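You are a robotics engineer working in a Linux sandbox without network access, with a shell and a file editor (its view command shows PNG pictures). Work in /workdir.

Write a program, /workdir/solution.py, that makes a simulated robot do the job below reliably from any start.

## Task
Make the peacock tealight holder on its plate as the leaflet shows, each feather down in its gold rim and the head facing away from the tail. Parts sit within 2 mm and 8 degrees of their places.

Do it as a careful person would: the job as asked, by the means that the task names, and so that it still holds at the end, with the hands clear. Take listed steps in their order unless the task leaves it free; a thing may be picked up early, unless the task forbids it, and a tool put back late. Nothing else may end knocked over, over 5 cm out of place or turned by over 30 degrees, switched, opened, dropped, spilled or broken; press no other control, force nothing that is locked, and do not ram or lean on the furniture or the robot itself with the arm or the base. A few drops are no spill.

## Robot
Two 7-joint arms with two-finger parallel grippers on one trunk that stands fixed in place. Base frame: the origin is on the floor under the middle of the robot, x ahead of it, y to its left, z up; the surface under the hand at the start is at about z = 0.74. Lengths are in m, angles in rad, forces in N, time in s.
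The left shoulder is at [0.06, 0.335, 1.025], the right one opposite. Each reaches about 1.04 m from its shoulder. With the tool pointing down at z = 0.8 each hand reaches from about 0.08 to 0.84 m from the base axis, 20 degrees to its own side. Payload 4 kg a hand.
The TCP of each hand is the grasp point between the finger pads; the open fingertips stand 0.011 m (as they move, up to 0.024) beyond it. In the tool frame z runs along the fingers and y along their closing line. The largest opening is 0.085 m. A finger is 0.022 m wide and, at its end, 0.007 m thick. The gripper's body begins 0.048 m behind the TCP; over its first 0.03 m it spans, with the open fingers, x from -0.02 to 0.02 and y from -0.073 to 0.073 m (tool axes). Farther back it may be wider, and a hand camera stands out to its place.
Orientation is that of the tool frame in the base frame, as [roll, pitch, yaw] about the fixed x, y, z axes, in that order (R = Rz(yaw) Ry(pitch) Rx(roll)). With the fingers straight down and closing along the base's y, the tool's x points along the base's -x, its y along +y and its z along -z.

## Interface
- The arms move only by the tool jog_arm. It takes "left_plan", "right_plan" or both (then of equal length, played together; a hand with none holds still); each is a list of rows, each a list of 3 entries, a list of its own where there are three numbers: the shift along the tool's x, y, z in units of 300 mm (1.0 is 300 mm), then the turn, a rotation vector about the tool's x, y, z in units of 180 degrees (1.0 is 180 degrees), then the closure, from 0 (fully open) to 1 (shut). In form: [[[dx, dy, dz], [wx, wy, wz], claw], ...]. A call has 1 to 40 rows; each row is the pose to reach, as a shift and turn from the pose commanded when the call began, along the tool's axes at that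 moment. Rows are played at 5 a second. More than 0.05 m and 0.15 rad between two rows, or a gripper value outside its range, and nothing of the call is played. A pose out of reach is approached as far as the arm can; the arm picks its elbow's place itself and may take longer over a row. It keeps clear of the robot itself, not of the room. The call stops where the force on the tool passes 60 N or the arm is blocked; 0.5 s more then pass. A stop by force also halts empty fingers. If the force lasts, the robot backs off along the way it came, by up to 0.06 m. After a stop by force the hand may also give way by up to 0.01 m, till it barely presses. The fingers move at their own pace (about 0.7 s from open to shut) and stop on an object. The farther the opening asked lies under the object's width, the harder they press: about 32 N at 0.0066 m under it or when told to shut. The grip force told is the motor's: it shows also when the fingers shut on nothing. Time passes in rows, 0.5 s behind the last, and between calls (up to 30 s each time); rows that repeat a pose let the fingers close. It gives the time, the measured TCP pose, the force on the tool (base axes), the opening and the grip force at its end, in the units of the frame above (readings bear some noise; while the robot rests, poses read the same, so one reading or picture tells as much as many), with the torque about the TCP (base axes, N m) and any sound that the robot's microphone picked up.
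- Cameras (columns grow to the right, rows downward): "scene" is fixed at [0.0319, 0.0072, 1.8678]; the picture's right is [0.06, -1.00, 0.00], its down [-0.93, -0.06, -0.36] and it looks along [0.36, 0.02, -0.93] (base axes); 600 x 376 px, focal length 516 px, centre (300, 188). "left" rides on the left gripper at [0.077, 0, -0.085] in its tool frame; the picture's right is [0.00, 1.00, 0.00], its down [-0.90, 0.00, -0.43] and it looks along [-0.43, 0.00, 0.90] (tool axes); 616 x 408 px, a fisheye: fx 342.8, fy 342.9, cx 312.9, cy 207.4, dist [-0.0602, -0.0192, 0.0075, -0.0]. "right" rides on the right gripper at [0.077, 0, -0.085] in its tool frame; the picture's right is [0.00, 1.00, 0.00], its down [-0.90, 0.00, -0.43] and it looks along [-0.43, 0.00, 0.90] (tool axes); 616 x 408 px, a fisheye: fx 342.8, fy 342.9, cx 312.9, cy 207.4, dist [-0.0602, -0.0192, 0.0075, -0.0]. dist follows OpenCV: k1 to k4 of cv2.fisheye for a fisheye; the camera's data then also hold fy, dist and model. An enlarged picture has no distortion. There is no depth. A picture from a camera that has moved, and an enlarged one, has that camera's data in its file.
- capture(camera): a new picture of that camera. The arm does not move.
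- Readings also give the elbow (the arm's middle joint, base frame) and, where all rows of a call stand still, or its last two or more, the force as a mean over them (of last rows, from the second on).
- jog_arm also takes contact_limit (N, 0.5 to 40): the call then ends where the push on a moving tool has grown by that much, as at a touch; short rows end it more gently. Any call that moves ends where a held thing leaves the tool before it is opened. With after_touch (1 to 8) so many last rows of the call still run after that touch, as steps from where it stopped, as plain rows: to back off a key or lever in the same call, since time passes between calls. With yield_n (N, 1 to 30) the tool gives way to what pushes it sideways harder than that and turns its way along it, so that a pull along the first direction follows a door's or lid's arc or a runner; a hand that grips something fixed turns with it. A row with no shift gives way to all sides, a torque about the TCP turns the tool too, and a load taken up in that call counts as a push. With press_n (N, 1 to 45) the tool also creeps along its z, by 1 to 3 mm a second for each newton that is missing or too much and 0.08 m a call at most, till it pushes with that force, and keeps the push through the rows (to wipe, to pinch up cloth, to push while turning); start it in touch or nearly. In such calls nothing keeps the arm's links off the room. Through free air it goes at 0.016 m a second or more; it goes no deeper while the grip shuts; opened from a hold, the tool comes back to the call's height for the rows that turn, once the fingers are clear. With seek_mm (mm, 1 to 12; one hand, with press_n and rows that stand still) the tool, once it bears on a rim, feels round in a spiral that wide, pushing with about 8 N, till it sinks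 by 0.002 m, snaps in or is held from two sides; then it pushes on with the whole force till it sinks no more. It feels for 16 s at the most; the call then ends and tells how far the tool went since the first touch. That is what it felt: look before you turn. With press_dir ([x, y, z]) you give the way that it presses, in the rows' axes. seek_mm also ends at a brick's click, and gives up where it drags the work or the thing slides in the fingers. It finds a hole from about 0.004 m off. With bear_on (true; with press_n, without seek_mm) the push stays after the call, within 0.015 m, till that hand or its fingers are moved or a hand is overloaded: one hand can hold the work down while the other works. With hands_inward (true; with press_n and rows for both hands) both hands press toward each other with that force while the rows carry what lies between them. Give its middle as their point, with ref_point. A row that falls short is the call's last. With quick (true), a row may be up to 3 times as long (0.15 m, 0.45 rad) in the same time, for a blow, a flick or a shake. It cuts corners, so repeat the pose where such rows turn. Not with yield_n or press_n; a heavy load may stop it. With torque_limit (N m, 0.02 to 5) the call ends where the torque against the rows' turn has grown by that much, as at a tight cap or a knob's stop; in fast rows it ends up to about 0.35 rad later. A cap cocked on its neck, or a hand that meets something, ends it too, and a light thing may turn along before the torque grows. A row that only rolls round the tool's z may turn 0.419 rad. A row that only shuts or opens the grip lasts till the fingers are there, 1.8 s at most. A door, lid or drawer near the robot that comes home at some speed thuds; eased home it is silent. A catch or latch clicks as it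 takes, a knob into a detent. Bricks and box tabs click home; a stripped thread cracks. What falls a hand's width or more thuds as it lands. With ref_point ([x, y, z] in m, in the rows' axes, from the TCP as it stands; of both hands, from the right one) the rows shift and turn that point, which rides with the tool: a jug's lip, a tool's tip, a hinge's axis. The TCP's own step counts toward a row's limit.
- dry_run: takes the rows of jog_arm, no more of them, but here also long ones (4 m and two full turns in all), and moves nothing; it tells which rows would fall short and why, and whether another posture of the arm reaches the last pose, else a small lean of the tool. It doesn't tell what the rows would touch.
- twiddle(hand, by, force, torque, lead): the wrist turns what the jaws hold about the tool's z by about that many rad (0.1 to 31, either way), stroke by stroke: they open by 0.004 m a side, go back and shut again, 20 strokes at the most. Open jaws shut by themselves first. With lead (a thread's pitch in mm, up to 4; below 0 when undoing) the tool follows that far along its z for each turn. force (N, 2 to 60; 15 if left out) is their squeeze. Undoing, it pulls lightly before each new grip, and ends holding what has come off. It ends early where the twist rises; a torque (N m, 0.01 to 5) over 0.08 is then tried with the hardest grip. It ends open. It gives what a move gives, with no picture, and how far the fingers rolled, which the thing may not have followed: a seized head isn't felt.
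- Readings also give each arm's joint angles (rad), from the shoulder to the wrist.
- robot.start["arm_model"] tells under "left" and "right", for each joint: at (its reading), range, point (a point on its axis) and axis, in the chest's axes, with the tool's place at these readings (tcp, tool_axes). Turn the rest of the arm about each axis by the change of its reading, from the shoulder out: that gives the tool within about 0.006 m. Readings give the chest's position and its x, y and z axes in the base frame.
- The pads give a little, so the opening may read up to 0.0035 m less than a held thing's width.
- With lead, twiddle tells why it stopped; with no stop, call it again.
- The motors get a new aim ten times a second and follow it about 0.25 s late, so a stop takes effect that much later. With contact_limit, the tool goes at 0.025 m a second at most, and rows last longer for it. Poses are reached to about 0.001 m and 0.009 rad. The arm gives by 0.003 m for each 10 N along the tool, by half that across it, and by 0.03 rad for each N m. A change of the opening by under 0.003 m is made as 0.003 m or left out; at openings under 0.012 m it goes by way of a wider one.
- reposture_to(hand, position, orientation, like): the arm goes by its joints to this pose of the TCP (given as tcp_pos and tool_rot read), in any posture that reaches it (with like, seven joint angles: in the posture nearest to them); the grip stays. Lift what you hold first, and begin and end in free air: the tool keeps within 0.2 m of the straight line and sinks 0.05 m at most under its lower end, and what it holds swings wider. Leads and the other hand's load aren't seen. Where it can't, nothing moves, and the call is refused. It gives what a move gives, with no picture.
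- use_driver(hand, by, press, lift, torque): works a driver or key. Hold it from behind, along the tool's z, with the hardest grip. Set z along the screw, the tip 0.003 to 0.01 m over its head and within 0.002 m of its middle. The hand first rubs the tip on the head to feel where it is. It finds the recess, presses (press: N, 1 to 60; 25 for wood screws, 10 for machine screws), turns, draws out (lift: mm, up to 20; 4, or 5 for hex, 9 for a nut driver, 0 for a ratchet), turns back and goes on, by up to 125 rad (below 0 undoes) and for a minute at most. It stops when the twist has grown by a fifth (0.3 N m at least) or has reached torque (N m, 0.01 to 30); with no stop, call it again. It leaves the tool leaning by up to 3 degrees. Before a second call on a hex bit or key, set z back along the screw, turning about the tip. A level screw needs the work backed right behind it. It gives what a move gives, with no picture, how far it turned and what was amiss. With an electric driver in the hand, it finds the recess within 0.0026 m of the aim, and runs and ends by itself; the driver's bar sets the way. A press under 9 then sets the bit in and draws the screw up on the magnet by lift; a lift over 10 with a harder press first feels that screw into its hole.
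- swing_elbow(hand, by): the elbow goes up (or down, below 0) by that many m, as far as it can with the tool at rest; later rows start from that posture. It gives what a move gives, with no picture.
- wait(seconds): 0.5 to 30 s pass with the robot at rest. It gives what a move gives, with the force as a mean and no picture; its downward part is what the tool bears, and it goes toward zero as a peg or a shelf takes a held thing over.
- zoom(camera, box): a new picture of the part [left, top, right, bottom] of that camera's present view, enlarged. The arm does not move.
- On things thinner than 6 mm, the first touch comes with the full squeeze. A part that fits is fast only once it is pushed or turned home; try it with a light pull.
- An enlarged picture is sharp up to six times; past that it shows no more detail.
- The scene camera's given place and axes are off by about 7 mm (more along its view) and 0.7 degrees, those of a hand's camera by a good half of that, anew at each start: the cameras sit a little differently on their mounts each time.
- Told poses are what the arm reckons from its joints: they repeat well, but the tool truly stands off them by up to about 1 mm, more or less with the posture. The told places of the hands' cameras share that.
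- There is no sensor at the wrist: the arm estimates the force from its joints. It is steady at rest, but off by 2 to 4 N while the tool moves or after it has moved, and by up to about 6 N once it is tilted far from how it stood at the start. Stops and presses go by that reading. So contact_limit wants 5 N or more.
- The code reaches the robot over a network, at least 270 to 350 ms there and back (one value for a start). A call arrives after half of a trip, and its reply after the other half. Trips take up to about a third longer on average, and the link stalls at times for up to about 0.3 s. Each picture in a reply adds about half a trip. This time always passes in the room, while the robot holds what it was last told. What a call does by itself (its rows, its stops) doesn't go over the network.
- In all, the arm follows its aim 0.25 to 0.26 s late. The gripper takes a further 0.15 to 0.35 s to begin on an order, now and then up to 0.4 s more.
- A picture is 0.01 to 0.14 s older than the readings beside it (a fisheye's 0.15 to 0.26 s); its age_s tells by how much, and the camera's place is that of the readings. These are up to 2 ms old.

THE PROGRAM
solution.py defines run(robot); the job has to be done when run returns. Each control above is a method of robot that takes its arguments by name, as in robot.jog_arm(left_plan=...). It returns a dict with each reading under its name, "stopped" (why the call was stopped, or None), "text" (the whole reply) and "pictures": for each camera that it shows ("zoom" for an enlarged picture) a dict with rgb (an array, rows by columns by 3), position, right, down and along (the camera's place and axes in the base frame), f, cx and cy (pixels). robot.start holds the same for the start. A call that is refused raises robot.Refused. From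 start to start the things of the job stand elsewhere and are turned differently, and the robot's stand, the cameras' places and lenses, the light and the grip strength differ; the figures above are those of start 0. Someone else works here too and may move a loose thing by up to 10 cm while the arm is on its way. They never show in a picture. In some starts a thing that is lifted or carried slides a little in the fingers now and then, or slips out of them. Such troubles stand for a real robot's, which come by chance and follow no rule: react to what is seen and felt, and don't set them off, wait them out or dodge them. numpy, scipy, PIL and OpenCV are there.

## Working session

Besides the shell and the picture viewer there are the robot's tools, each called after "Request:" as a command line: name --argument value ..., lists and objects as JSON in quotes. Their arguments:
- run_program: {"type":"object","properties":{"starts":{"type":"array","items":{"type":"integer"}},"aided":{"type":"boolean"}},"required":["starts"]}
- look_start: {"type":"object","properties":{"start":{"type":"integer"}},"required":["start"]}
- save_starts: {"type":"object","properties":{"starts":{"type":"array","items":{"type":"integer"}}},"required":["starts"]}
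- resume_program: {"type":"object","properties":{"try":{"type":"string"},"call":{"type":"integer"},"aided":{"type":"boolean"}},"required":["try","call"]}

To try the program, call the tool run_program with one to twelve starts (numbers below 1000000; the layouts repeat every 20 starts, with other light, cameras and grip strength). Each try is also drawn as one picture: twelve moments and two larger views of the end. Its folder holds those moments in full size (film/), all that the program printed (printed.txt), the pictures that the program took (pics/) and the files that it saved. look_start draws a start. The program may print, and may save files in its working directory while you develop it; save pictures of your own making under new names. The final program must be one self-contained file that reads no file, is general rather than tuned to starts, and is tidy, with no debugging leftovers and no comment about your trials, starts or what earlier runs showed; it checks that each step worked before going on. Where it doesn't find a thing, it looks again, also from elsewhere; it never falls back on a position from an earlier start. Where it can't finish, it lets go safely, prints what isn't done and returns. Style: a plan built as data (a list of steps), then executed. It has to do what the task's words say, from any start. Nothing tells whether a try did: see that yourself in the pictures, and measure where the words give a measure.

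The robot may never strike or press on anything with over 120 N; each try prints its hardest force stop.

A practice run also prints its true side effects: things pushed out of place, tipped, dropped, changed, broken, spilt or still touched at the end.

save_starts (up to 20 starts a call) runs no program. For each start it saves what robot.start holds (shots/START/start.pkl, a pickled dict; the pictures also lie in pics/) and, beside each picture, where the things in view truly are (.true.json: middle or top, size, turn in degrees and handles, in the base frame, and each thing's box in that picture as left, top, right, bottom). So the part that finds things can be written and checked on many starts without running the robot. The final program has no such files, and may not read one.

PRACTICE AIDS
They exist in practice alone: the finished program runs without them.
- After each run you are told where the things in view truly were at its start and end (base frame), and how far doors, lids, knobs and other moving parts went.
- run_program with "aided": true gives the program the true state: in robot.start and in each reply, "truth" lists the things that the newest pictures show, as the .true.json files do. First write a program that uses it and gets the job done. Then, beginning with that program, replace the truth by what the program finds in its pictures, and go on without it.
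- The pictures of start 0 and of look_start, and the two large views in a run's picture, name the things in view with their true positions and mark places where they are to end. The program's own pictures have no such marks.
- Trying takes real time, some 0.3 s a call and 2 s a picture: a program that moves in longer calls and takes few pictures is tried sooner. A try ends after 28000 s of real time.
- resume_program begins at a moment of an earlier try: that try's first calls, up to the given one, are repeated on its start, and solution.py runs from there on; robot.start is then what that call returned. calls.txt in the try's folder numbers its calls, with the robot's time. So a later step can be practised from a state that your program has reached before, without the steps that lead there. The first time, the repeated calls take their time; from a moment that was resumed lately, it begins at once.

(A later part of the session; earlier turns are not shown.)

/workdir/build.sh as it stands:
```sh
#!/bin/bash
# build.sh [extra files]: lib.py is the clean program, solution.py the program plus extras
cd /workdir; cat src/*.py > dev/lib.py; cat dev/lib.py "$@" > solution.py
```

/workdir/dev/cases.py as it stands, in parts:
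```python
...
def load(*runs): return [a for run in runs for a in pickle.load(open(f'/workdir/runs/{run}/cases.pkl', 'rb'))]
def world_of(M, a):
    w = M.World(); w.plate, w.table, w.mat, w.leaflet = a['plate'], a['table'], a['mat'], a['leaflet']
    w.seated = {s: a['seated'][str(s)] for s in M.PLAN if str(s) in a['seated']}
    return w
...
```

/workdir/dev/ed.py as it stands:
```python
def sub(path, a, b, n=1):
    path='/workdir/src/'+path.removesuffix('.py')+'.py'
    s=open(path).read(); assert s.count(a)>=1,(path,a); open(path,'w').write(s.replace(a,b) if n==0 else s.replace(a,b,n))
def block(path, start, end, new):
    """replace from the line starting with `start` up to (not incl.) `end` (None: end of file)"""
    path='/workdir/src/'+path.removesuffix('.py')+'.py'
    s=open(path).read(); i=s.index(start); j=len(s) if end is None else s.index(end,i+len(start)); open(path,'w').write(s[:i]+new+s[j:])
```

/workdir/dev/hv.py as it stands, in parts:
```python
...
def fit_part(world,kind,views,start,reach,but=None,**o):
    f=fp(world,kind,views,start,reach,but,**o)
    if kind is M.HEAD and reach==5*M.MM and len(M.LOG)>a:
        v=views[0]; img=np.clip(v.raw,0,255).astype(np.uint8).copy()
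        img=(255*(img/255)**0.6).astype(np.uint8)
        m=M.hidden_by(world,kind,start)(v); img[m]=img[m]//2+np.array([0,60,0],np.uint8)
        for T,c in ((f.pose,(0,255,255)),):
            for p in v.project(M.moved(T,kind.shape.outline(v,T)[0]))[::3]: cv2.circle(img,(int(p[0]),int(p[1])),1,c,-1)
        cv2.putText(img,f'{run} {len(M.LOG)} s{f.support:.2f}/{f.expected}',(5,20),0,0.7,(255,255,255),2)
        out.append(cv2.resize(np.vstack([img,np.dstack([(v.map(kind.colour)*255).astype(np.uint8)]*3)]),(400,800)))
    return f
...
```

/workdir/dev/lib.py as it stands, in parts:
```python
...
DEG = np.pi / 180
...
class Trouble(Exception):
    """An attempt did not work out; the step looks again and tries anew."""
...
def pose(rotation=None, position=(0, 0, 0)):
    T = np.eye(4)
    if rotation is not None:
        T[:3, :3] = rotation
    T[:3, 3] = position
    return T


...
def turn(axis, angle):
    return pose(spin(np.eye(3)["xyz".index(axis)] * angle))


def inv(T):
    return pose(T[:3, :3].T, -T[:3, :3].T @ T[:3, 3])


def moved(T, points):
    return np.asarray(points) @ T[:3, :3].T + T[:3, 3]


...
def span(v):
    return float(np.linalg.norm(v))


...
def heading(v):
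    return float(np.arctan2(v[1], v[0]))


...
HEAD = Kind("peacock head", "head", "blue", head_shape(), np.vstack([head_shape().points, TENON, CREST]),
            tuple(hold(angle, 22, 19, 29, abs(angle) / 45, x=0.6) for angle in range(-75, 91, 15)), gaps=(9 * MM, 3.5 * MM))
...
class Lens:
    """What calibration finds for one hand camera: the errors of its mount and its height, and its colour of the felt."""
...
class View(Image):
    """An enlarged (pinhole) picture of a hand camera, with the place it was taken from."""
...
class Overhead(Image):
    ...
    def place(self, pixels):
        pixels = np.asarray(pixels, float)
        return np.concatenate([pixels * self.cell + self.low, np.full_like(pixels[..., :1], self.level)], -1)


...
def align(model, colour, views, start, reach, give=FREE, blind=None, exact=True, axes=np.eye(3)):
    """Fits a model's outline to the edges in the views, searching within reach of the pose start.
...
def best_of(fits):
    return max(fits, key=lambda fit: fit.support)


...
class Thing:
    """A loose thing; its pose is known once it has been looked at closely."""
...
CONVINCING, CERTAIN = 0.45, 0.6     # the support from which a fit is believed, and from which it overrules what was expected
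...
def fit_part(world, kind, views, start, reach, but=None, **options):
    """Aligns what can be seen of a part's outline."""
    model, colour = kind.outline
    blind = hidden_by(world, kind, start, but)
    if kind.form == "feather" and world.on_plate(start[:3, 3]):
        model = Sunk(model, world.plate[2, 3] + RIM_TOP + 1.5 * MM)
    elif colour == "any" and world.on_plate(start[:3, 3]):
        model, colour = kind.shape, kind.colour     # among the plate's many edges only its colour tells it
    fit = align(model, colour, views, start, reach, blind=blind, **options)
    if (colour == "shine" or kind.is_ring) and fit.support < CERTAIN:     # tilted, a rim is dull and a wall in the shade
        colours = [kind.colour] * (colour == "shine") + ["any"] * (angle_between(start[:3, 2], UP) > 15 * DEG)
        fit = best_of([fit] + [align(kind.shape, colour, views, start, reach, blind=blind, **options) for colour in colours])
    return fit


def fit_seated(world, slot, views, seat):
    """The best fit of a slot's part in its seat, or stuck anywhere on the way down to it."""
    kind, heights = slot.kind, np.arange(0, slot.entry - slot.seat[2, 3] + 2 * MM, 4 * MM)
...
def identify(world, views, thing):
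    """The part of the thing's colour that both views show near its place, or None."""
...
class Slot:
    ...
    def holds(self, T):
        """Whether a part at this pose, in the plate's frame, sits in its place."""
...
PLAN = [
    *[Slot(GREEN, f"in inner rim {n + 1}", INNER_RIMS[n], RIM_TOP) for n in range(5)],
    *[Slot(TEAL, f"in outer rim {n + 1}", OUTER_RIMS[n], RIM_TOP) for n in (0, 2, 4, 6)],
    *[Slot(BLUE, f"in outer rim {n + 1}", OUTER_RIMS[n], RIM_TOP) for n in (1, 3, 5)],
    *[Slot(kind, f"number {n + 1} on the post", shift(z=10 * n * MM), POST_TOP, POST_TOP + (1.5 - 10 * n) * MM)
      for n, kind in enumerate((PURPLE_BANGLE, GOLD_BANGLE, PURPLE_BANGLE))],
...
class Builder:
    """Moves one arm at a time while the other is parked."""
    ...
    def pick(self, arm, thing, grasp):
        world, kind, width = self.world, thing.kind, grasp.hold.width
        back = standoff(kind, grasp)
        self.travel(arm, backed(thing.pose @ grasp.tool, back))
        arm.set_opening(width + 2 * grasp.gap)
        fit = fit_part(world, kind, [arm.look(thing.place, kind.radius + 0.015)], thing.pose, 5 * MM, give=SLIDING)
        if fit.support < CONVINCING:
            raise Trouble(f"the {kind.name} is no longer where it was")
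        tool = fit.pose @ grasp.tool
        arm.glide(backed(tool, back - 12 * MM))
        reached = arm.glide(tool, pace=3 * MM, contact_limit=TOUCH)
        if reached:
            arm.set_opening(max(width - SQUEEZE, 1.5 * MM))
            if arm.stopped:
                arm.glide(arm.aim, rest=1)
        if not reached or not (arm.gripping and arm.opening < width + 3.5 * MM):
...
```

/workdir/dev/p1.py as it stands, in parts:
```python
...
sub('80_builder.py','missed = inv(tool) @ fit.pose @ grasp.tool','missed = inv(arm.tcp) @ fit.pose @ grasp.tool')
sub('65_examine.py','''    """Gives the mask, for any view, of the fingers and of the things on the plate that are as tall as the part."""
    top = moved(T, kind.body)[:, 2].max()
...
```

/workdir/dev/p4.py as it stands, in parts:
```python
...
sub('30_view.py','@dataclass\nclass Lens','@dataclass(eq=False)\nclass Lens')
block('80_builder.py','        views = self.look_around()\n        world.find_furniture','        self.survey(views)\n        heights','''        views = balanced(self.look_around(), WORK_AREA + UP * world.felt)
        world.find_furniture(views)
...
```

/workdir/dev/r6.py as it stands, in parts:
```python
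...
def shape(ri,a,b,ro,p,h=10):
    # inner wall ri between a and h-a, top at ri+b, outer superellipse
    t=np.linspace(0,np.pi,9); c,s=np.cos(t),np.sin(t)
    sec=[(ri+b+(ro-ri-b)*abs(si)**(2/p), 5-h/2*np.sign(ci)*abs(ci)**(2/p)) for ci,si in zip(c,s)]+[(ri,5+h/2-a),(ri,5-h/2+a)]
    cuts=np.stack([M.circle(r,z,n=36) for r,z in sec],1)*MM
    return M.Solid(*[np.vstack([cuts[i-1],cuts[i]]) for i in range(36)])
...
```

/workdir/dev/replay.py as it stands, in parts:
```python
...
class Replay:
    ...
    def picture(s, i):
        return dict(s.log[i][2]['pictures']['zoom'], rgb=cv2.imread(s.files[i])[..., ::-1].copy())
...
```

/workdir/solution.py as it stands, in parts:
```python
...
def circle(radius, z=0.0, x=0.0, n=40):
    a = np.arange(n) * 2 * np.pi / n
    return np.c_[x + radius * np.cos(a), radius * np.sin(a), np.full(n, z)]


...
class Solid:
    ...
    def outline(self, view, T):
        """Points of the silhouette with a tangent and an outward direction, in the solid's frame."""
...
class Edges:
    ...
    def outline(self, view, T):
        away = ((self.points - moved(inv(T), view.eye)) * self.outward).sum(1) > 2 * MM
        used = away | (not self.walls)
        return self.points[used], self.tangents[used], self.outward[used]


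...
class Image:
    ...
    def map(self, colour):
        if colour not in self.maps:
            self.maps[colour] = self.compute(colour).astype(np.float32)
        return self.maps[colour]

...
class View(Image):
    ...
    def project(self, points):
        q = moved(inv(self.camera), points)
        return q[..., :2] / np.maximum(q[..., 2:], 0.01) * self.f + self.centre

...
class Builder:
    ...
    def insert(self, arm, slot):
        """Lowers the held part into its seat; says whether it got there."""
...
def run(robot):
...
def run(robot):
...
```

```bash
cd /workdir/dev; cat > heads.py <<'EOF'
"""heads.py run...: stores every set of views in which the head was fitted, in runs/X/heads.pkl"""
import sys, importlib.util, pickle, traceback; sys.path.insert(0,'/workdir/dev')
from replay import *
def record(run):
    spec = importlib.util.spec_from_file_location('old', f'/workdir/runs/{run}/solution.py'); M = importlib.util.module_from_spec(spec); sys.modules['old']=M; spec.loader.exec_module(M); M.REPLAY = True
    R = Replay(run, 10**9); A = {}; f = M.fit_part; pic = R.picture
    R.picture = lambda i: dict(pic(i), index=i)
    def g(w, kind, views, start, *a, **k):
        r = f(w, kind, views, start, *a, **k)
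        if kind is M.HEAD:
            ts = R.log[R.i-1][2].get('truth') or []; ts = ts['things'] if isinstance(ts, dict) else ts
            names = [fr.name for fr in traceback.extract_stack()]
            c = A.setdefault(views[0].picture['index'], dict(run=run, call=R.i, who=[n for n in names if n in ('examine','inspect','pick','review')][-1], fits=[],
                      views=[(v.picture['index'], v.lens.mount, v.lens.grey, v.lens.lift, v.opening, v.distance, v.told.copy()) for v in views],
                      plate=w.plate.copy(), table=w.table, mat=w.mat, leaflet=w.leaflet, seated={str(s): T for s, T in w.seated.items()}, truth=ts))
            c['fits'].append((start, r.pose, r.support))
        return r
    M.fit_part = g
    try: M.run(R)
    except End as e: print('replay:', e)
    pickle.dump(list(A.values()), open(f'/workdir/runs/{run}/heads.pkl', 'wb'))
if __name__ == '__main__':
    for x in sys.argv[1:]: record(x)
EOF
cd ../runs; ls -d 027_* 028_* 032_* 038_* 033_start161 034_start160 034_start165 | grep -v "028_start144\|032_start157\|038_start176" | xargs -P2 -n1 timeout 560 python ../dev/heads.py > /tmp/heads.log 2>&1; ls */heads.pkl | wc -l; cat ../dev/replay.py
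```

```text
Still running in the background as job /tmp/bash_jobs.1000/89e4b7500766 (pid 13328).
```

```bash
cat /tmp/bash_jobs.1000/89e4b7500766/stdout; grep -c "" /tmp/heads.log; grep -i "error\|replay" /tmp/heads.log | head; cd /workdir/dev; cat > hl.py <<'EOF'
import sys,glob,pickle; sys.path.insert(0,'/workdir/dev')
from replay import *
import cases
np.set_printoptions(precision=2,suppress=True,linewidth=200)
def allcases(): return [a for f in sorted(glob.glob('/workdir/runs/*/heads.pkl')) for a in pickle.load(open(f,'rb'))]
RP={}
def views_of(M,a):
    if a['run'] not in RP: RP.clear(); RP[a['run']]=Replay(a['run'])
    out=[]
    for i,mount,grey,lift,opening,dist,told in a['views']:
        v=M.View(RP[a['run']].picture(i),M.Lens(mount,grey,lift),opening,dist); v.told=told; v.tool=told@M.inv(M.CAMERA); out.append(v)
    return out
def truth_of(M,a):
    t=[t for t in a['truth'] if 'head' in t['name']]
    return t[0] if t else None
def upright_pose(M,a):
    """a start at the true yaw, at the best recorded fit's place"""
    t=truth_of(M,a)
    if t is None or t['tilt']>3: return None
    _,T,s=max(a['fits'],key=lambda f:f[2])
    if M.span(M.moved(T,M.HEAD.middle)-t['centre'])>0.012: return None
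    return M.pose(None,(*(np.array(t['centre'])-M.turn('z',np.radians(t['yaw']-90))[:3,:3]@M.HEAD.middle)[:2],T[2,3]))@M.turn('z',np.radians(t['yaw']-90))
EOF
cat > /tmp/a.py <<'EOF'
from hl import *
import lib as M
for a in allcases():
    T=upright_pose(M,a)
    if T is None or a['who']=='review': continue
    V=views_of(M,a); w=cases.world_of(M,a); but=M.PLAN[-1]
    f=M.fit_part(w,M.HEAD,V,T,3*M.MM,but); g=M.fit_part(w,M.HEAD,V,f.pose@M.turn('z',np.pi),3*M.MM,but)
    d=[np.degrees(M.heading(M.moved(M.inv(T),v.eye))).round() for v in V]
    print(a['run'],a['call'],a['who'][:4],'%.2f %.2f'%(f.support,g.support),'yaw %.0f %.0f'%(M.heading((M.inv(T)@f.pose)[:3,0])/M.DEG,M.heading((M.inv(T)@g.pose)[:3,0])/M.DEG),*d, '<<<' if f.support-g.support<0.15 else '') if a['who']!='pick' else 0
EOF
PYTHONPATH=. python /tmp/a.py
```

```text
24
"""replay(run, stop): runs the present program on a recorded try's replies."""
import sys, glob, os, pickle, cv2, numpy as np
def build(extra=()):
    src = ''.join(open(f).read() for f in sorted(glob.glob('/workdir/src/*.py'))) + open('/workdir/dev/trace.py').read() + ''.join(open(f).read() for f in extra)
    open('/workdir/dev/_all.py', 'w').write(src + '\nREPLAY = True\n')
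    sys.path.insert(0, '/workdir/dev'); import _all
    return _all
class End(BaseException): pass
class Replay:
    class Refused(Exception): pass
    def __init__(s, run, stop=10**9):
        D = pickle.load(open(f'/workdir/runs/{run}/log.pkl', 'rb')); s.start, s.log, s.i, s.stop = D['start'], D['log'], 0, stop
        files = sorted(glob.glob(f'/workdir/runs/{run}/pics/*_zoom.png'), key=lambda f: int(os.path.basename(f).split('_')[0]))
        s.files = dict(zip([i for i, l in enumerate(s.log) if l[0] == 'zoom'], files))
    def picture(s, i):
        return dict(s.log[i][2]['pictures']['zoom'], rgb=cv2.imread(s.files[i])[..., ::-1].copy())
    def __getattr__(s, name):
        def call(**k):
            if s.i >= min(s.stop, len(s.log)): raise End('end')
            n, kk, r = s.log[s.i]
            if n != name: raise End(f'diverged at {s.i}: {name} for {n}')
            if isinstance(r, str): s.i += 1; raise s.Refused(r)
            if n == 'zoom': r = dict(r, pictures={'zoom': s.picture(s.i)})
            s.i += 1
            return r
        return call
110Traceback (most recent call last):
  File "/tmp/a.py", line 1, in <module>
    from hl import *
  File "/workdir/dev/hl.py", line 2, in <module>
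    from replay import *
  File "/workdir/dev/replay.py", line 2, in <module>
    import sys, glob, os, pickle, cv2, numpy as np
ModuleNotFoundError: No module named 'cv2'
```

```bash
cd /workdir/dev; PYTHONPATH=$PYTHONPATH:. python /tmp/a.py | cut -c1-70 | pr -2 -t -w 150
```

```text
027_start121 43 exam 0.79 0.31 yaw -0 167 -67.0 30.0			   032_start153 593 insp 0.66 0.35 yaw 0 163 151.0 -111.0
027_start121 582 exam 0.75 0.57 yaw 0 -137 -155.0 -57.0			   032_start154 618 exam 0.85 0.66 yaw -0 -153 -162.0 -73.0
027_start121 614 insp 0.74 0.48 yaw -0 130 -29.0 61.0			   032_start154 703 exam 0.60 0.40 yaw -2 160 69.0 168.0
027_start125 42 exam 0.75 0.57 yaw -2 171 152.0 -36.0			   032_start154 728 insp 0.61 0.32 yaw 2 171 149.0 -109.0
027_start125 673 exam 0.78 0.54 yaw -1 -180 177.0 -91.0			   032_start155 42 exam 0.78 0.52 yaw 1 113 -38.0 60.0
027_start125 706 insp 0.71 0.44 yaw -0 113 -27.0 59.0			   032_start155 621 exam 0.79 0.54 yaw 0 151 -7.0 82.0
027_start128 42 exam 0.71 0.45 yaw 1 167 27.0 155.0			   032_start155 649 insp 0.70 0.46 yaw -0 130 -27.0 64.0
027_start128 663 exam 0.69 0.34 yaw 0 146 41.0 133.0			   033_start161 43 exam 0.84 0.34 yaw 1 -155 -70.0 21.0
027_start128 697 insp 0.67 0.47 yaw -3 131 -29.0 64.0			   033_start161 690 exam 0.78 0.56 yaw 1 -142 -158.0 -64.0
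027_start130 42 exam 0.69 0.34 yaw 0 -160 58.0 -120.0			   033_start161 754 insp 0.68 0.45 yaw -1 162 1.0 93.0
027_start130 692 exam 0.72 0.37 yaw 0 134 -49.0 46.0			   034_start160 41 exam 0.75 0.52 yaw 1 159 143.0 -116.0
027_start130 726 insp 0.62 0.45 yaw -3 128 -26.0 66.0			   034_start160 772 exam 0.65 0.38 yaw -0 171 153.0 -115.0
027_start133 640 exam 0.46 0.35 yaw -37 149 -95.0 -34.0 <<<		   034_start160 796 exam 0.67 0.39 yaw 1 135 148.0 -126.0
027_start133 645 exam 0.46 0.27 yaw -1 -160 -85.0 3.0			   034_start160 810 exam 0.62 0.31 yaw 0 163 33.0 125.0
027_start133 677 insp 0.71 0.43 yaw -1 125 -26.0 57.0			   034_start160 876 exam 0.63 0.34 yaw -1 127 50.0 144.0
027_start134 43 exam 0.75 0.43 yaw -2 155 134.0 -101.0			   034_start160 902 insp 0.66 0.44 yaw 0 175 152.0 -112.0
027_start134 698 exam 0.80 0.40 yaw -0 115 60.0 156.0			   034_start165 42 exam 0.70 0.49 yaw -8 166 145.0 -10.0
027_start134 730 insp 0.71 0.48 yaw 0 130 -29.0 64.0			   034_start165 818 exam 0.75 0.42 yaw 0 177 -180.0 -92.0
028_start137 425 exam 0.64 0.42 yaw 0 165 75.0 167.0			   034_start165 866 exam 0.75 0.44 yaw -0 129 62.0 146.0
028_start137 667 exam 0.73 0.42 yaw -1 -152 -133.0 -41.0		   034_start165 910 exam 0.77 0.49 yaw 0 127 -27.0 63.0
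028_start137 690 insp 0.66 0.38 yaw -0 176 153.0 -114.0			   034_start165 934 insp 0.72 0.45 yaw -0 126 -29.0 61.0
028_start138 41 exam 0.71 0.47 yaw 1 -140 -120.0 41.0			   038_start170 44 exam 0.74 0.37 yaw -1 -156 75.0 -160.0
028_start138 641 exam 0.51 0.44 yaw 0 127 -29.0 62.0 <<<		   038_start170 656 exam 0.69 0.43 yaw 1 -152 137.0 -130.0
028_start138 692 exam 0.71 0.40 yaw -0 168 156.0 -108.0			   038_start170 678 insp 0.68 0.41 yaw -0 174 150.0 -116.0
028_start138 716 insp 0.64 0.35 yaw -0 174 152.0 -115.0			   038_start171 693 exam 0.58 0.34 yaw 1 -172 90.0 -174.0
028_start139 390 exam 0.69 0.34 yaw 0 -158 12.0 106.0			   038_start171 702 exam 0.66 0.34 yaw 0 173 152.0 -112.0
028_start139 597 exam 0.54 0.46 yaw -1 137 -25.0 67.0 <<<		   038_start171 724 insp 0.56 0.37 yaw 1 171 150.0 -112.0
028_start139 634 insp 0.68 0.51 yaw -1 135 -26.0 65.0			   038_start173 43 exam 0.64 0.42 yaw 0 179 -63.0 163.0
028_start140 42 exam 0.67 0.32 yaw 0 -165 121.0 -59.0			   038_start173 596 exam 0.65 0.31 yaw -0 -141 109.0 -157.0
028_start140 628 exam 0.69 0.41 yaw -1 -164 -145.0 -48.0		   038_start173 605 exam 0.55 0.29 yaw 2 166 150.0 -113.0
028_start140 650 insp 0.68 0.41 yaw -0 174 151.0 -111.0			   038_start173 614 exam 0.56 0.40 yaw 1 165 151.0 -111.0
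028_start146 41 exam 0.75 0.45 yaw -1 161 137.0 -120.0			   038_start173 623 exam 0.57 0.27 yaw 1 172 150.0 -112.0
028_start146 621 exam 0.68 0.40 yaw -0 -160 114.0 -149.0		   038_start173 654 exam 0.75 0.45 yaw 0 171 151.0 -109.0
028_start146 644 exam 0.77 0.46 yaw 0 170 149.0 -115.0			   038_start173 678 insp 0.67 0.30 yaw 0 164 150.0 -112.0
028_start146 666 insp 0.61 0.40 yaw 2 172 150.0 -114.0			   038_start178 42 exam 0.79 0.48 yaw -0 169 -100.0 -5.0
032_start144 41 exam 0.78 0.37 yaw 1 162 -83.0 40.0			   038_start178 686 exam 0.71 0.46 yaw -1 126 -29.0 61.0
032_start144 669 exam 0.44 0.32 yaw 0 152 135.0 -130.0 <<<		   038_start178 695 exam 0.65 0.40 yaw -0 166 151.0 -113.0
032_start144 674 exam 0.78 0.49 yaw 1 178 -103.0 -2.0			   038_start178 704 exam 0.68 0.41 yaw -0 169 152.0 -112.0
032_start144 697 insp 0.63 0.43 yaw -2 124 -26.0 67.0			   038_start178 728 insp 0.67 0.37 yaw 0 172 153.0 -112.0
032_start152 374 exam 0.73 0.40 yaw 0 -177 83.0 178.0			   038_start179 43 exam 0.76 0.53 yaw -2 171 122.0 -7.0
032_start152 638 exam 0.70 0.56 yaw 1 -141 -160.0 -62.0 <<<		   038_start179 565 exam 0.67 0.50 yaw -1 150 -12.0 80.0
032_start152 664 insp 0.63 0.32 yaw -0 167 147.0 -113.0			   038_start179 574 exam 0.75 0.34 yaw 1 157 -58.0 35.0
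032_start153 41 exam 0.78 0.45 yaw -0 161 -52.0 130.0			   038_start179 599 insp 0.69 0.44 yaw 0 127 -25.0 64.0
032_start153 569 exam 0.74 0.50 yaw -0 136 115.0 -148.0
```

```bash
cd /workdir/dev; cat > /tmp/e1.py <<'EOF'
from ed import *
sub('65_examine.py', '''for colour in colours])
    return fit
''', '''for colour in colours])
    if kind is HEAD and len(views) > 1:     # from above, its back looks much like its breast
        starts = [fit.pose @ turn("z", angle * DEG) for angle in (120, 180, 240)]
        fit = best_of([fit] + [align(model, colour, views, T, reach, blind=blind, **options) for T in starts])
    return fit
''')
sub('80_builder.py', '''        if fit.support < CONVINCING:
            raise Trouble(f"the {kind.name} is no longer where it was")''', '''        if fit.support < min(CONVINCING, thing.support / 2):
            raise Trouble(f"the {kind.name} is no longer where it was")''')
EOF
PYTHONPATH=$PYTHONPATH:. python /tmp/e1.py; cd ..; ./build.sh dev/trace.py; cd dev; cat > /tmp/a.py <<'EOF'
from hl import *
import lib as M
n=0
for a in allcases():
    T=upright_pose(M,a)
    if T is None or a['who']=='pick': continue
    V=views_of(M,a); w=cases.world_of(M,a); but=M.PLAN[-1]
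    yaw=lambda f: M.heading((M.inv(T)@f.pose)[:3,0])/M.DEG
    if a['who']=='examine':
        F=[M.fit_part(w,M.HEAD,V,T@M.turn('z',x*M.DEG),3*M.MM,but) for x in (0,180,130,-140)]
        r=M.identify(w,V,M.Thing(M.HEAD,M.moved(T,M.HEAD.middle)))
        F+=[r] if r else []
    else:
        seat=w.plate@but.seat
        F=[M.fit_seated(w,but,V,S) for S in (seat,seat@M.turn('z',np.pi))]
        if not but.holds(M.inv(w.plate)@F[0].pose): print('NOT HELD')
    n+=1
    if max(abs(yaw(f)) for f in F)>8 or len(F)==4 or min(f.support for f in F)<0.45: print(a['run'],a['call'],a['who'][:4],*['%.2f/%.0f'%(f.support,yaw(f)) for f in F])
print(n)
EOF
time PYTHONPATH=$PYTHONPATH:. python /tmp/a.py
```

```text
027_start121 43 exam 0.79/-0 0.79/-0 0.66/-19 0.79/-0 0.79/-0
027_start133 640 exam 0.46/-37 0.48/-39 0.49/-4 0.47/-40
027_start133 645 exam 0.51/36 0.50/17 0.48/-1 0.51/-1 0.53/41
028_start146 621 exam 0.68/-0 0.68/-0 0.56/-14 0.68/-0 0.69/-0
032_start144 669 exam 0.44/0 0.26/-174 0.46/-4 0.56/-0
032_start153 569 exam 0.74/-0 0.74/-0 0.61/-25 0.74/-0 0.74/-0
033_start161 43 exam 0.84/1 0.84/0 0.75/35 0.83/0 0.84/1
034_start160 876 exam 0.63/-1 0.62/-2 0.61/1 0.61/27 0.63/-2
034_start165 42 exam 0.70/-8 0.70/-9 0.68/-9 0.70/-9 0.69/-0
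038_start173 605 exam 0.55/2 0.54/2 0.55/1 0.43/139 0.55/2
038_start173 614 exam 0.56/1 0.57/1 0.56/1 0.45/-38 0.57/2
113
real	3m4.036s
user	3m9.735s
sys	0m0.351s
```

```bash
cd /workdir; cat > dev/far.py <<'EOF'


# ---- development: makes it drag far feathers
PLAN[:] = PLAN[9:12] + PLAN[-1:]
_choose = Builder.choose_grasp
def choose(self, thing, slot, **k):
    return (None, None) if thing.place[0] > 0.725 else _choose(self, thing, slot, **k)
Builder.choose_grasp = choose
EOF
./build.sh dev/trace.py dev/far.py
```

```text
(no output)
```

Request:
run_program --starts '[176,185]' --aided true

```text
start 176: the program ran to its end; ended at 569 s after 261 calls; force stops 0; side effects: none; picture: runs/039_start176/film.png
truly, at the start (base frame, m): peacock plate middle [0.579, -0.177, 0.772], turned 94.0 degrees; purple silk bangle middle [0.396, -0.375, 0.756], turned 129.0 degrees; gold silk bangle middle [0.456, -0.494, 0.756], turned 49.0 degrees; purple silk bangle middle [0.577, -0.567, 0.745], turned 29.0 degrees; candle cup middle [0.545, -0.37, 0.761], turned -90.0 degrees; tealight middle [0.656, -0.407, 0.759], turned 25.0 degrees; peacock head middle [0.593, -0.471, 0.791], turned 107.0 degrees; large teal feather middle [0.644, 0.004, 0.757], turned -17.0 degrees; large blue feather middle [0.787, 0.058, 0.746], turned 56.0 degrees; large teal feather middle [0.592, 0.227, 0.746], turned 9.0 degrees; large blue feather middle [0.417, -0.089, 0.757], turned 7.0 degrees; large teal feather middle [0.639, 0.199, 0.746], turned 155.0 degrees; large blue feather middle [0.536, 0.127, 0.757], turned -153.0 degrees; large teal feather middle [0.462, 0.059, 0.757], turned -92.0 degrees; small green feather middle [0.415, -0.048, 0.757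], turned -169.0 degrees; small green feather middle [0.419, -0.17, 0.757], turned 126.0 degrees
truly, at the end (base frame, m): peacock plate middle [0.579, -0.177, 0.772], turned 94.0 degrees; purple silk bangle middle [0.396, -0.375, 0.756], turned 129.0 degrees; gold silk bangle middle [0.456, -0.494, 0.756], turned 49.0 degrees; purple silk bangle middle [0.577, -0.567, 0.745], turned 29.0 degrees; candle cup middle [0.545, -0.37, 0.761], turned -90.0 degrees; tealight middle [0.656, -0.407, 0.759], turned 25.0 degrees; peacock head middle [0.593, -0.471, 0.791], turned 107.0 degrees; large teal feather middle [0.644, 0.004, 0.757], turned -17.0 degrees; large blue feather middle [0.732, 0.196, 0.746], turned 61.0 degrees; large teal feather middle [0.592, 0.227, 0.746], turned 9.0 degrees; large blue feather middle [0.542, -0.094, 0.769], turned 124.0 degrees; large teal feather middle [0.639, 0.199, 0.746], turned 155.0 degrees; large blue feather middle [0.498, -0.182, 0.769], turned -176.0 degrees; large teal feather middle [0.462, 0.059, 0.757], turned -92.0 degrees; small green feather middle [0.415, -0.048, 0.757], turned -169.0 degrees; small green feather middle [0.419, -0.17, 0.757], turned 126.0 degrees
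large blue feather in outer rim 6: no grasp was found for the large blue feather
large blue feather in outer rim 6: no grasp was found for the large blue feather
large blue feather in outer rim 6: no grasp was found for the large blue feather
large blue feather in outer rim 6: no grasp was found for the large blue feather
large blue feather in outer rim 6: no grasp was found for the large blue feather
Not done: large blue feather in outer rim 6; peacock head in its socket
calls 261 sim 569 cpu 46 real 489

start 185: the program ran to its end; ended at 678 s after 294 calls; force stops 0; side effects: none; picture: runs/039_start185/film.png
truly, at the start (base frame, m): peacock plate middle [0.513, -0.125, 0.772], turned -90.0 degrees; purple silk bangle middle [0.341, -0.324, 0.754], turned 34.0 degrees; gold silk bangle middle [0.386, -0.439, 0.756], turned 94.0 degrees; purple silk bangle middle [0.486, -0.455, 0.756], turned 93.0 degrees; candle cup middle [0.534, -0.31, 0.761], turned -84.0 degrees; tealight middle [0.602, -0.34, 0.759], turned -109.0 degrees; peacock head middle [0.515, -0.391, 0.791], turned -27.0 degrees; large teal feather middle [0.583, 0.055, 0.757], turned 123.0 degrees; large blue feather middle [0.734, 0.101, 0.746], turned 24.0 degrees; large teal feather middle [0.443, 0.272, 0.746], turned 13.0 degrees; large blue feather middle [0.628, 0.201, 0.757], turned 119.0 degrees; large teal feather middle [0.421, 0.197, 0.757], turned 148.0 degrees; large blue feather middle [0.587, 0.27, 0.746], turned -80.0 degrees; large teal feather middle [0.367, -0.011, 0.757], turned -175.0 degrees; small green feather middle [0.529, 0.078, 0.757], turned -41.0 degrees; small green feather middle [0.37, -0.09, 0.757], turned -132.0 degrees
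truly, at the end (base frame, m): peacock plate middle [0.513, -0.125, 0.772], turned -90.0 degrees; purple silk bangle middle [0.341, -0.324, 0.754], turned 34.0 degrees; gold silk bangle middle [0.386, -0.439, 0.756], turned 94.0 degrees; purple silk bangle middle [0.486, -0.455, 0.756], turned 93.0 degrees; candle cup middle [0.534, -0.31, 0.761], turned -84.0 degrees; tealight middle [0.602, -0.34, 0.759], turned -109.0 degrees; peacock head middle [0.43, -0.125, 0.803], turned -90.0 degrees; large teal feather middle [0.583, 0.055, 0.757], turned 123.0 degrees; large blue feather middle [0.545, -0.04, 0.769], turned 61.0 degrees; large teal feather middle [0.443, 0.272, 0.746], turned 13.0 degrees; large blue feather middle [0.545, -0.21, 0.769], turned -60.0 degrees; large teal feather middle [0.421, 0.197, 0.757], turned 148.0 degrees; large blue feather middle [0.594, -0.125, 0.769], turned 0.0 degrees; large teal feather middle [0.367, -0.011, 0.757], turned -175.0 degrees; small green feather middle [0.529, 0.078, 0.757], turned -41.0 degrees; small green feather middle [0.37, -0.09, 0.757], turned -132.0 degrees
peacock head in its socket: the peacock head slipped out of the fingers
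peacock head in its socket: the peacock head has moved in the fingers
The peacock tealight holder is finished.
calls 294 sim 678 cpu 43 real 604
```

```bash
cd /workdir/runs; grep "examine.*blue feather \[ *7\|drag\|STOPPED\|REFUSED" 039_start176/trace.txt | sed 's/large blue feather//g; s/examine.*->//' | cut -c1-170 | head -32; echo; grep "examine.*blue feather \[ *7\|drag\|STOPPED\|REFUSED" 039_start185/trace.txt | sed 's/large blue feather//g; s/examine.*->//' | cut -c1-170 | head -12; n=$(grep -n "outer rim 6 True" 039_start185/trace.txt | tail -1 | cut -d: -f1); tail -n +$n 039_start185/trace.txt | grep -v "track_plate" | sed 's/peacock head//g' | cut -c1-200 | head -40
```

```text
[ 107    265]   [ 790.3   63.1  743.4   -0.7    8.5 -124.4] s0.67 n1 mid [786.7  57.7 748.4] TRUE large blue f [787.  58. 746.] yaw56 tilt0 
[ 114    285] drag  [ 767.2   72.7  743.4   -0.7    8.5 -124.4] s0.67 n1 
[ 120    291]   [ 787.2   67.3  744.2   -1.1   19.  -123.1] s0.71 n1 mid [783.3  61.1 747.9] TRUE large blue f [784.  61. 746.] yaw57 tilt0 
[ 120    291] drag TROUBLE no grasp was found for the 
[ 125    298]   [ 787.2   65.   740.2    8.6  -13.7 -124.7] s0.66 n1 mid [784.1  62.1 747.3] TRUE large blue f [784.  61. 746.] yaw57 tilt0 
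[ 125    298] drag TROUBLE no grasp was found for the 
[ 130    305]   [ 787.2   65.2  739.     6.3   -7.3 -124.6] s0.62 n1 mid [783.9  61.6 745.5] TRUE large blue f [784.  61. 746.] yaw57 tilt0 
[ 130    305] drag TROUBLE no grasp was found for the 
[ 135    310]   [ 787.3   65.6  739.     5.5   -6.6 -124.4] s0.65 n1 mid [784.   61.8 745.5] TRUE large blue f [784.  61. 746.] yaw57 tilt0 
[ 135    310] drag TROUBLE no grasp was found for the 
[ 140    315]   [ 787.2   66.1  738.7    4.5   -1.8 -123.7] s0.73 n1 mid [783.7  61.7 744.8] TRUE large blue f [784.  61. 746.] yaw57 tilt0 
[ 147    333] drag  [ 764.1   75.6  738.7    4.5   -1.8 -123.7] s0.73 n1 
[ 153    340]   [ 768.1   76.6  744.8   -4.2   18.5 -122.6] s0.71 n1 mid [764.6  70.2 748.6] TRUE large blue f [765.  70. 746.] yaw57 tilt0 
[ 159    358] drag  [ 745.    86.1  744.8   -4.2   18.5 -122.6] s0.71 n1 
[ 165    366]   [ 768.7   75.5  740.5    2.2    3.6 -122.7] s0.77 n1 mid [765.2  70.5 746. ] TRUE large blue f [766.  71. 746.] yaw57 tilt0 
[ 172    386] drag  [ 745.6   85.1  740.5    2.2    3.6 -122.7] s0.77 n1 
[ 178    394]   [ 751.3   85.9  739.1    5.8   -2.5 -122.1] s0.70 n1 mid [747.9  81.7 745.2] TRUE large blue f [748.  81. 746.] yaw59 tilt0 
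[ 184    412] drag  [ 733.7  103.6  739.1    5.8   -2.5 -122.1] s0.70 n1 
[ 190    420]   [ 737.4  104.   740.     0.    -0.  -121.4] s0.60 n1 mid [734.5  99.2 745.1] TRUE large blue f [735.  99. 746.] yaw59 tilt0 
[ 194    433] STOPPED jog_arm stopped in row 15 (left hand): the force on the tool changed by as much as was asked; the commanded pose now lies on the row's line, as far 
[ 196    438] STOPPED jog_arm stopped in row 3 (left hand): the held thing left the tool; the commanded pose is now the measured one
[ 196    438] drag  [ 737.4  129.   740.     0.    -0.  -121.4] s0.60 n1 
[ 205    447]   [ 732.6  121.1  737.7  -14.5  -18.3 -120.5] s0.54 n1 mid [732.  117.2 744.9] TRUE large blue f [734. 116. 746.] yaw59 tilt0 
[ 205    447] drag TROUBLE no grasp was found for the 
[ 210    455]   [ 736.5  120.9  739.5    8.7   -4.5 -121.2] s0.74 n1 mid [733.1 116.9 745.7] TRUE large blue f [734. 116. 746.] yaw59 tilt0 
[ 215    471] STOPPED jog_arm stopped in row 3 (left hand): the held thing left the tool; the commanded pose is now the measured one
[ 215    471] drag  [ 736.5  145.9  739.5    8.7   -4.5 -121.2] s0.74 n1 
[ 221    478]   [ 734.6  134.   740.     0.    -0.  -120.3] s0.71 n1 mid [731.7 129.  744.3] TRUE large blue f [732. 128. 746.] yaw60 tilt0 
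[ 226    494] STOPPED jog_arm stopped in row 3 (left hand): the held thing left the tool; the commanded pose is now the measured one
[ 226    494] drag  [ 734.6  159.   740.     0.    -0.  -120.3] s0.71 n1 
[ 232    500]   [ 733.8  150.3  740.     0.     0.  -120. ] s0.74 n1 mid [730.9 145.4 744.6] TRUE large blue f [732. 144. 746.] yaw60 tilt0 
[ 235    510] STOPPED jog_arm stopped in row 15 (left hand): the force on the tool changed by as much as was asked; the commanded pose now lies on the row's line, as far 

[  50    182]   [ 740.   102.4  740.9    0.    -0.  -155.9] s1.00 n1 mid [734.8 100.1 745.8] TRUE large blue f [734. 101. 746.] yaw24 tilt0 
[  56    202] drag  [ 716.9   92.9  740.9    0.    -0.  -155.9] s1.00 n1 
[ 120    337]   [ 717.9   95.9  740.9   -0.    -0.  -155.2] s0.91 n1 mid [712.7  93.5 747.2] TRUE large blue f [712.  93. 746.] yaw25 tilt0 
[ 170    437] STOPPED reposture_to stopped (right hand): the held thing left the tool; the commanded pose is now the measured one
[ 198    495] STOPPED jog_arm stopped in row 7 (right hand): the force on the tool changed by as much as was asked; the commanded pose now lies on the row's line, as far 
[ 206    506] STOPPED jog_arm stopped in row 7 (right hand): the force on the tool changed by as much as was asked; the commanded pose now lies on the row's line, as far 
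[ 213    515] STOPPED jog_arm stopped in row 7 (right hand): the force on the tool changed by as much as was asked; the commanded pose now lies on the row's line, as far 
[ 224    528] STOPPED jog_arm stopped in row 6 (right hand): the force on the tool changed by as much as was asked; the commanded pose now lies on the row's line, as far 
[ 144    379] attempt ==== large blue feather in outer rim 6 True 
[ 150    397] examine right  [ 517.  -388.8  751.9   -0.    -0.  -117.7] s0.75 n1 ->  [ 517.1 -388.7  751.9   -0.    -0.  -117.7] s0.76 n1 mid [ 515.7 -391.5  792.5] TRUE  [ 515. -391.  791.] yaw-27 t
[ 155    404] examine right candle cup [ 536.5 -307.6  758.9] s0.80 n7 -> candle cup [ 533.9 -310.8  751.9    0.    -0.     8.3] s0.95 n1 mid [ 533.9 -310.8  761.5] TRUE candle cup [ 534. -310.  761.]
[ 160    410] examine right purple bangle [ 486.2 -455.8  758.9] s0.80 n7 -> purple bangle [ 486.2 -455.5  751.9   -0.    -0.     1.6] s0.95 n1 mid [ 486.2 -455.5  756.9] TRUE purple silk  [ 486. -455
[ 160    410] choose_grasp right seat w22 gap9.0 lean0 cost-2.7 [  0.6   0.   44.  180.    0.  180. ] tool [ 516.8 -389.3  796.  -180.     0.    62.3] 
[ 167    428] measure_load s0.80 d[-0.2 -0. ] yaw0.0 mid [-3.3 -0.   2.8] TRUE  [-2.7 -0.8  3.4] yaw-91 tilt0 
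[ 168    430] pick opening 18.0 F 13.5 load [  -0.2    0.    43.3 -180.     0.   180. ] 
[ 170    437] STOPPED reposture_to stopped (right hand): the held thing left the tool; the commanded pose is now the measured one
[ 171    438] insert TROUBLE the  slipped out of the fingers
[ 171    438] attempt TROUBLE the  slipped out of the fingers
[ 177    445] inspect  in its socket: False NONE 0.00 0.00 0.00 0.00 0.00 0.00 TRUE  [-4.8 59.   5.1] yaw211 tilt103 
[ 182    456] examine right  [ 433.6 -129.6  770.9] s0.80 n2 ->  [ 443.4 -146.9  778.9 -102.2   14.6  173.4] s0.71 n1 mid [ 438.  -186.2  769.9] TRUE  [ 438. -185.  769.] yaw31 tilt103 
[ 182    456] choose_grasp right seat w22 gap9.0 lean50 cost7.7 [ -4.1 -17.4  35.2 180.  -50.   75. ] tool [ 440.5 -185.   789.3  179.9   51.8  -93.6] 
[ 189    476] measure_load s0.70 d[-0.9 -0.3] yaw-0.0 mid [15.3  2.1 10. ] TRUE  [13.8  3.1 12.5] yaw120 tilt102 
[ 190    479] pick opening 18.0 F 14.2 load [  -3.5  -16.4   35.2 -180.   -50.    75. ] 
[ 190    479] route right 4 legs 
[ 195    490] measure_load s0.64 d[0.2 0.1] yaw0.2 mid [15.4  2.2 10.2] TRUE  [14.1  3.2 10.5] yaw18 tilt0 
[ 197    492] measure_load s0.62 d[0.2 0.2] yaw-0.1 mid [15.4  2.3 10.2] TRUE  [13.6  3.7 10.7] yaw19 tilt0 
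[ 197    492] line_up True off [-0.3 -0.1 14.3 -0.1 -0.1 -0.3] aim-tcp [-0.7 -0.3  0.3] 
[ 198    495] STOPPED jog_arm stopped in row 7 (right hand): the force on the tool changed by as much as was asked; the commanded pose now lies on the row's line, as far along as the tool got
[ 203    501] measure_load s0.63 d[0.2 0.2] yaw0.0 mid [15.4  2.3 10.2] TRUE  [13.7  3.8 11.2] yaw19 tilt0 
[ 205    503] measure_load s0.59 d[0.2 0.1] yaw0.1 mid [15.4  2.3 10.2] TRUE  [13.8  3.2 10.7] yaw19 tilt1 
[ 205    503] line_up True off [-0.1 -0.1 14.1 -0.1 -0.   0.2] aim-tcp [-0.4 -0.5  0.4] 
[ 206    506] STOPPED jog_arm stopped in row 7 (right hand): the force on the tool changed by as much as was asked; the commanded pose now lies on the row's line, as far along as the tool got
[ 210    510] measure_load s0.55 d[0.2 0.2] yaw0.1 mid [15.5  2.3 10.2] TRUE  [13.7  3.1 11.5] yaw19 tilt1 
[ 212    512] measure_load s0.64 d[0.1 0.2] yaw0.0 mid [15.4  2.3 10.2] TRUE  [13.9  3.4 11.4] yaw18 tilt0 
[ 212    512] line_up True off [ 0.3 -0.2 14.5 -0.1 -0.4 -0. ] aim-tcp [-0.5 -0.4  0.3] 
[ 213    515] STOPPED jog_arm stopped in row 7 (right hand): the force on the tool changed by as much as was asked; the commanded pose now lies on the row's line, as far along as the tool got
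[ 217    519] measure_load s0.59 d[0.3 0.2] yaw-0.2 mid [15.6  2.3 10.4] TRUE  [13.8  3.8 10.6] yaw19 tilt1 
[ 219    521] measure_load s0.56 d[0.2 0.3] yaw-0.3 mid [15.5  2.4 10.3] TRUE  [13.1  3.  10.8] yaw19 tilt1 
[ 221    523] measure_load s0.57 d[0.3 0.2] yaw-0.2 mid [15.6  2.3 10.4] TRUE  [14.   3.7 11.6] yaw19 tilt1 
[ 223    525] measure_load s0.49 d[0.2 0.4] yaw-0.2 mid [15.5  2.5 10.2] TRUE  [13.2  3.3 11.3] yaw19 tilt1 
[ 223    525] line_up True off [-0.   0.  14.   0.3  0.3 -0.3] aim-tcp [-0.2 -0.6  0.6] 
[ 224    528] STOPPED jog_arm stopped in row 6 (right hand): the force on the tool changed by as much as was asked; the commanded pose now lies on the row's line, as far along as the tool got
[ 226    531] insert False off [-0.  -0.2 31.9  0.2  0.3 -0.4] force [ 1.2 -0.3 -2.5] 
[ 233    544] lay_down  [436.7  88.4 753.4   0.1  -0.2 -90.9] s0.80 n2 
[ 237    562] refind_plate [ 494.6 -126.4  763.9   -0.    -0.     0.1] 
[ 238    562] attempt ====  in its socket False (5.9s)
[ 244    571] examine right  [436.7  88.4 753.4   0.1  -0.2 -90.9] s0.80 n4 ->  [436.7  89.3 751.9  -0.   -0.  -83.6] s0.75 n1 mid [437.1  86.3 792.3] TRUE  [438.  87. 791.] yaw8 tilt0 
[ 244    571] choose_grasp right seat w22 gap9.0 lean0 cost-2.7 [  0.6   0.   44.  180.    0.  180. ] tool [ 436.8   88.8  796.  -180.     0.    96.4] 
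```

```bash
cd /workdir/dev; cat > fv.py <<'EOF'
"""fv.py RUN CALL...: the views of the last fit_part before each call"""
import sys, importlib.util, pickle; sys.path.insert(0,'/workdir/dev')
from replay import *
import cv2
run,calls=sys.argv[1],list(map(int,sys.argv[2:]))
spec = importlib.util.spec_from_file_location('old', f'/workdir/runs/{run}/solution.py'); M = importlib.util.module_from_spec(spec); sys.modules['old']=M; spec.loader.exec_module(M); M.REPLAY = True
fp=M.fit_part; out={}
R=Replay(run,max(calls)+1)
def fit_part(world,kind,views,start,reach,but=None,**o):
    f=fp(world,kind,views,start,reach,but,**o)
    c=min([c for c in calls if c>=len(M.LOG)] or [0])
    if c and c-len(M.LOG)<3 and f.support>out.get(c,(-1,))[0]:
        ims=[]
        for v in views:
            img=(255*(np.clip(v.raw,0,255)/255)**0.6).astype(np.uint8)
            for p in v.project(M.moved(f.pose,kind.shape.outline(v,f.pose)[0]))[::2]: cv2.circle(img,(int(p[0]),int(p[1])),1,(0,255,255),-1)
            m=np.dstack([(v.map(kind.colour)*255).astype(np.uint8)]*3)
            x,y=v.project(M.moved(f.pose,kind.middle)); h=int(1.4*kind.radius/v.cell)
            crop=lambda i: cv2.resize(cv2.getRectSubPix(i,(2*h,2*h),(x,y)),(300,300))
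            im=np.vstack([crop(img),crop(m)]); cv2.putText(im,f'{len(M.LOG)} s{f.support:.2f}',(5,20),0,0.7,(255,255,255),2); ims.append(im)
        out[c]=(f.support,np.hstack(ims))
    return f
M.fit_part=fit_part
try: M.run(R)
except End as e: print(e)
cv2.imwrite('/tmp/o.png',np.hstack([o[1] for o in out.values()])[...,::-1])
EOF
python fv.py 039_start176 107 120 | tail -1
```

```text
end
```

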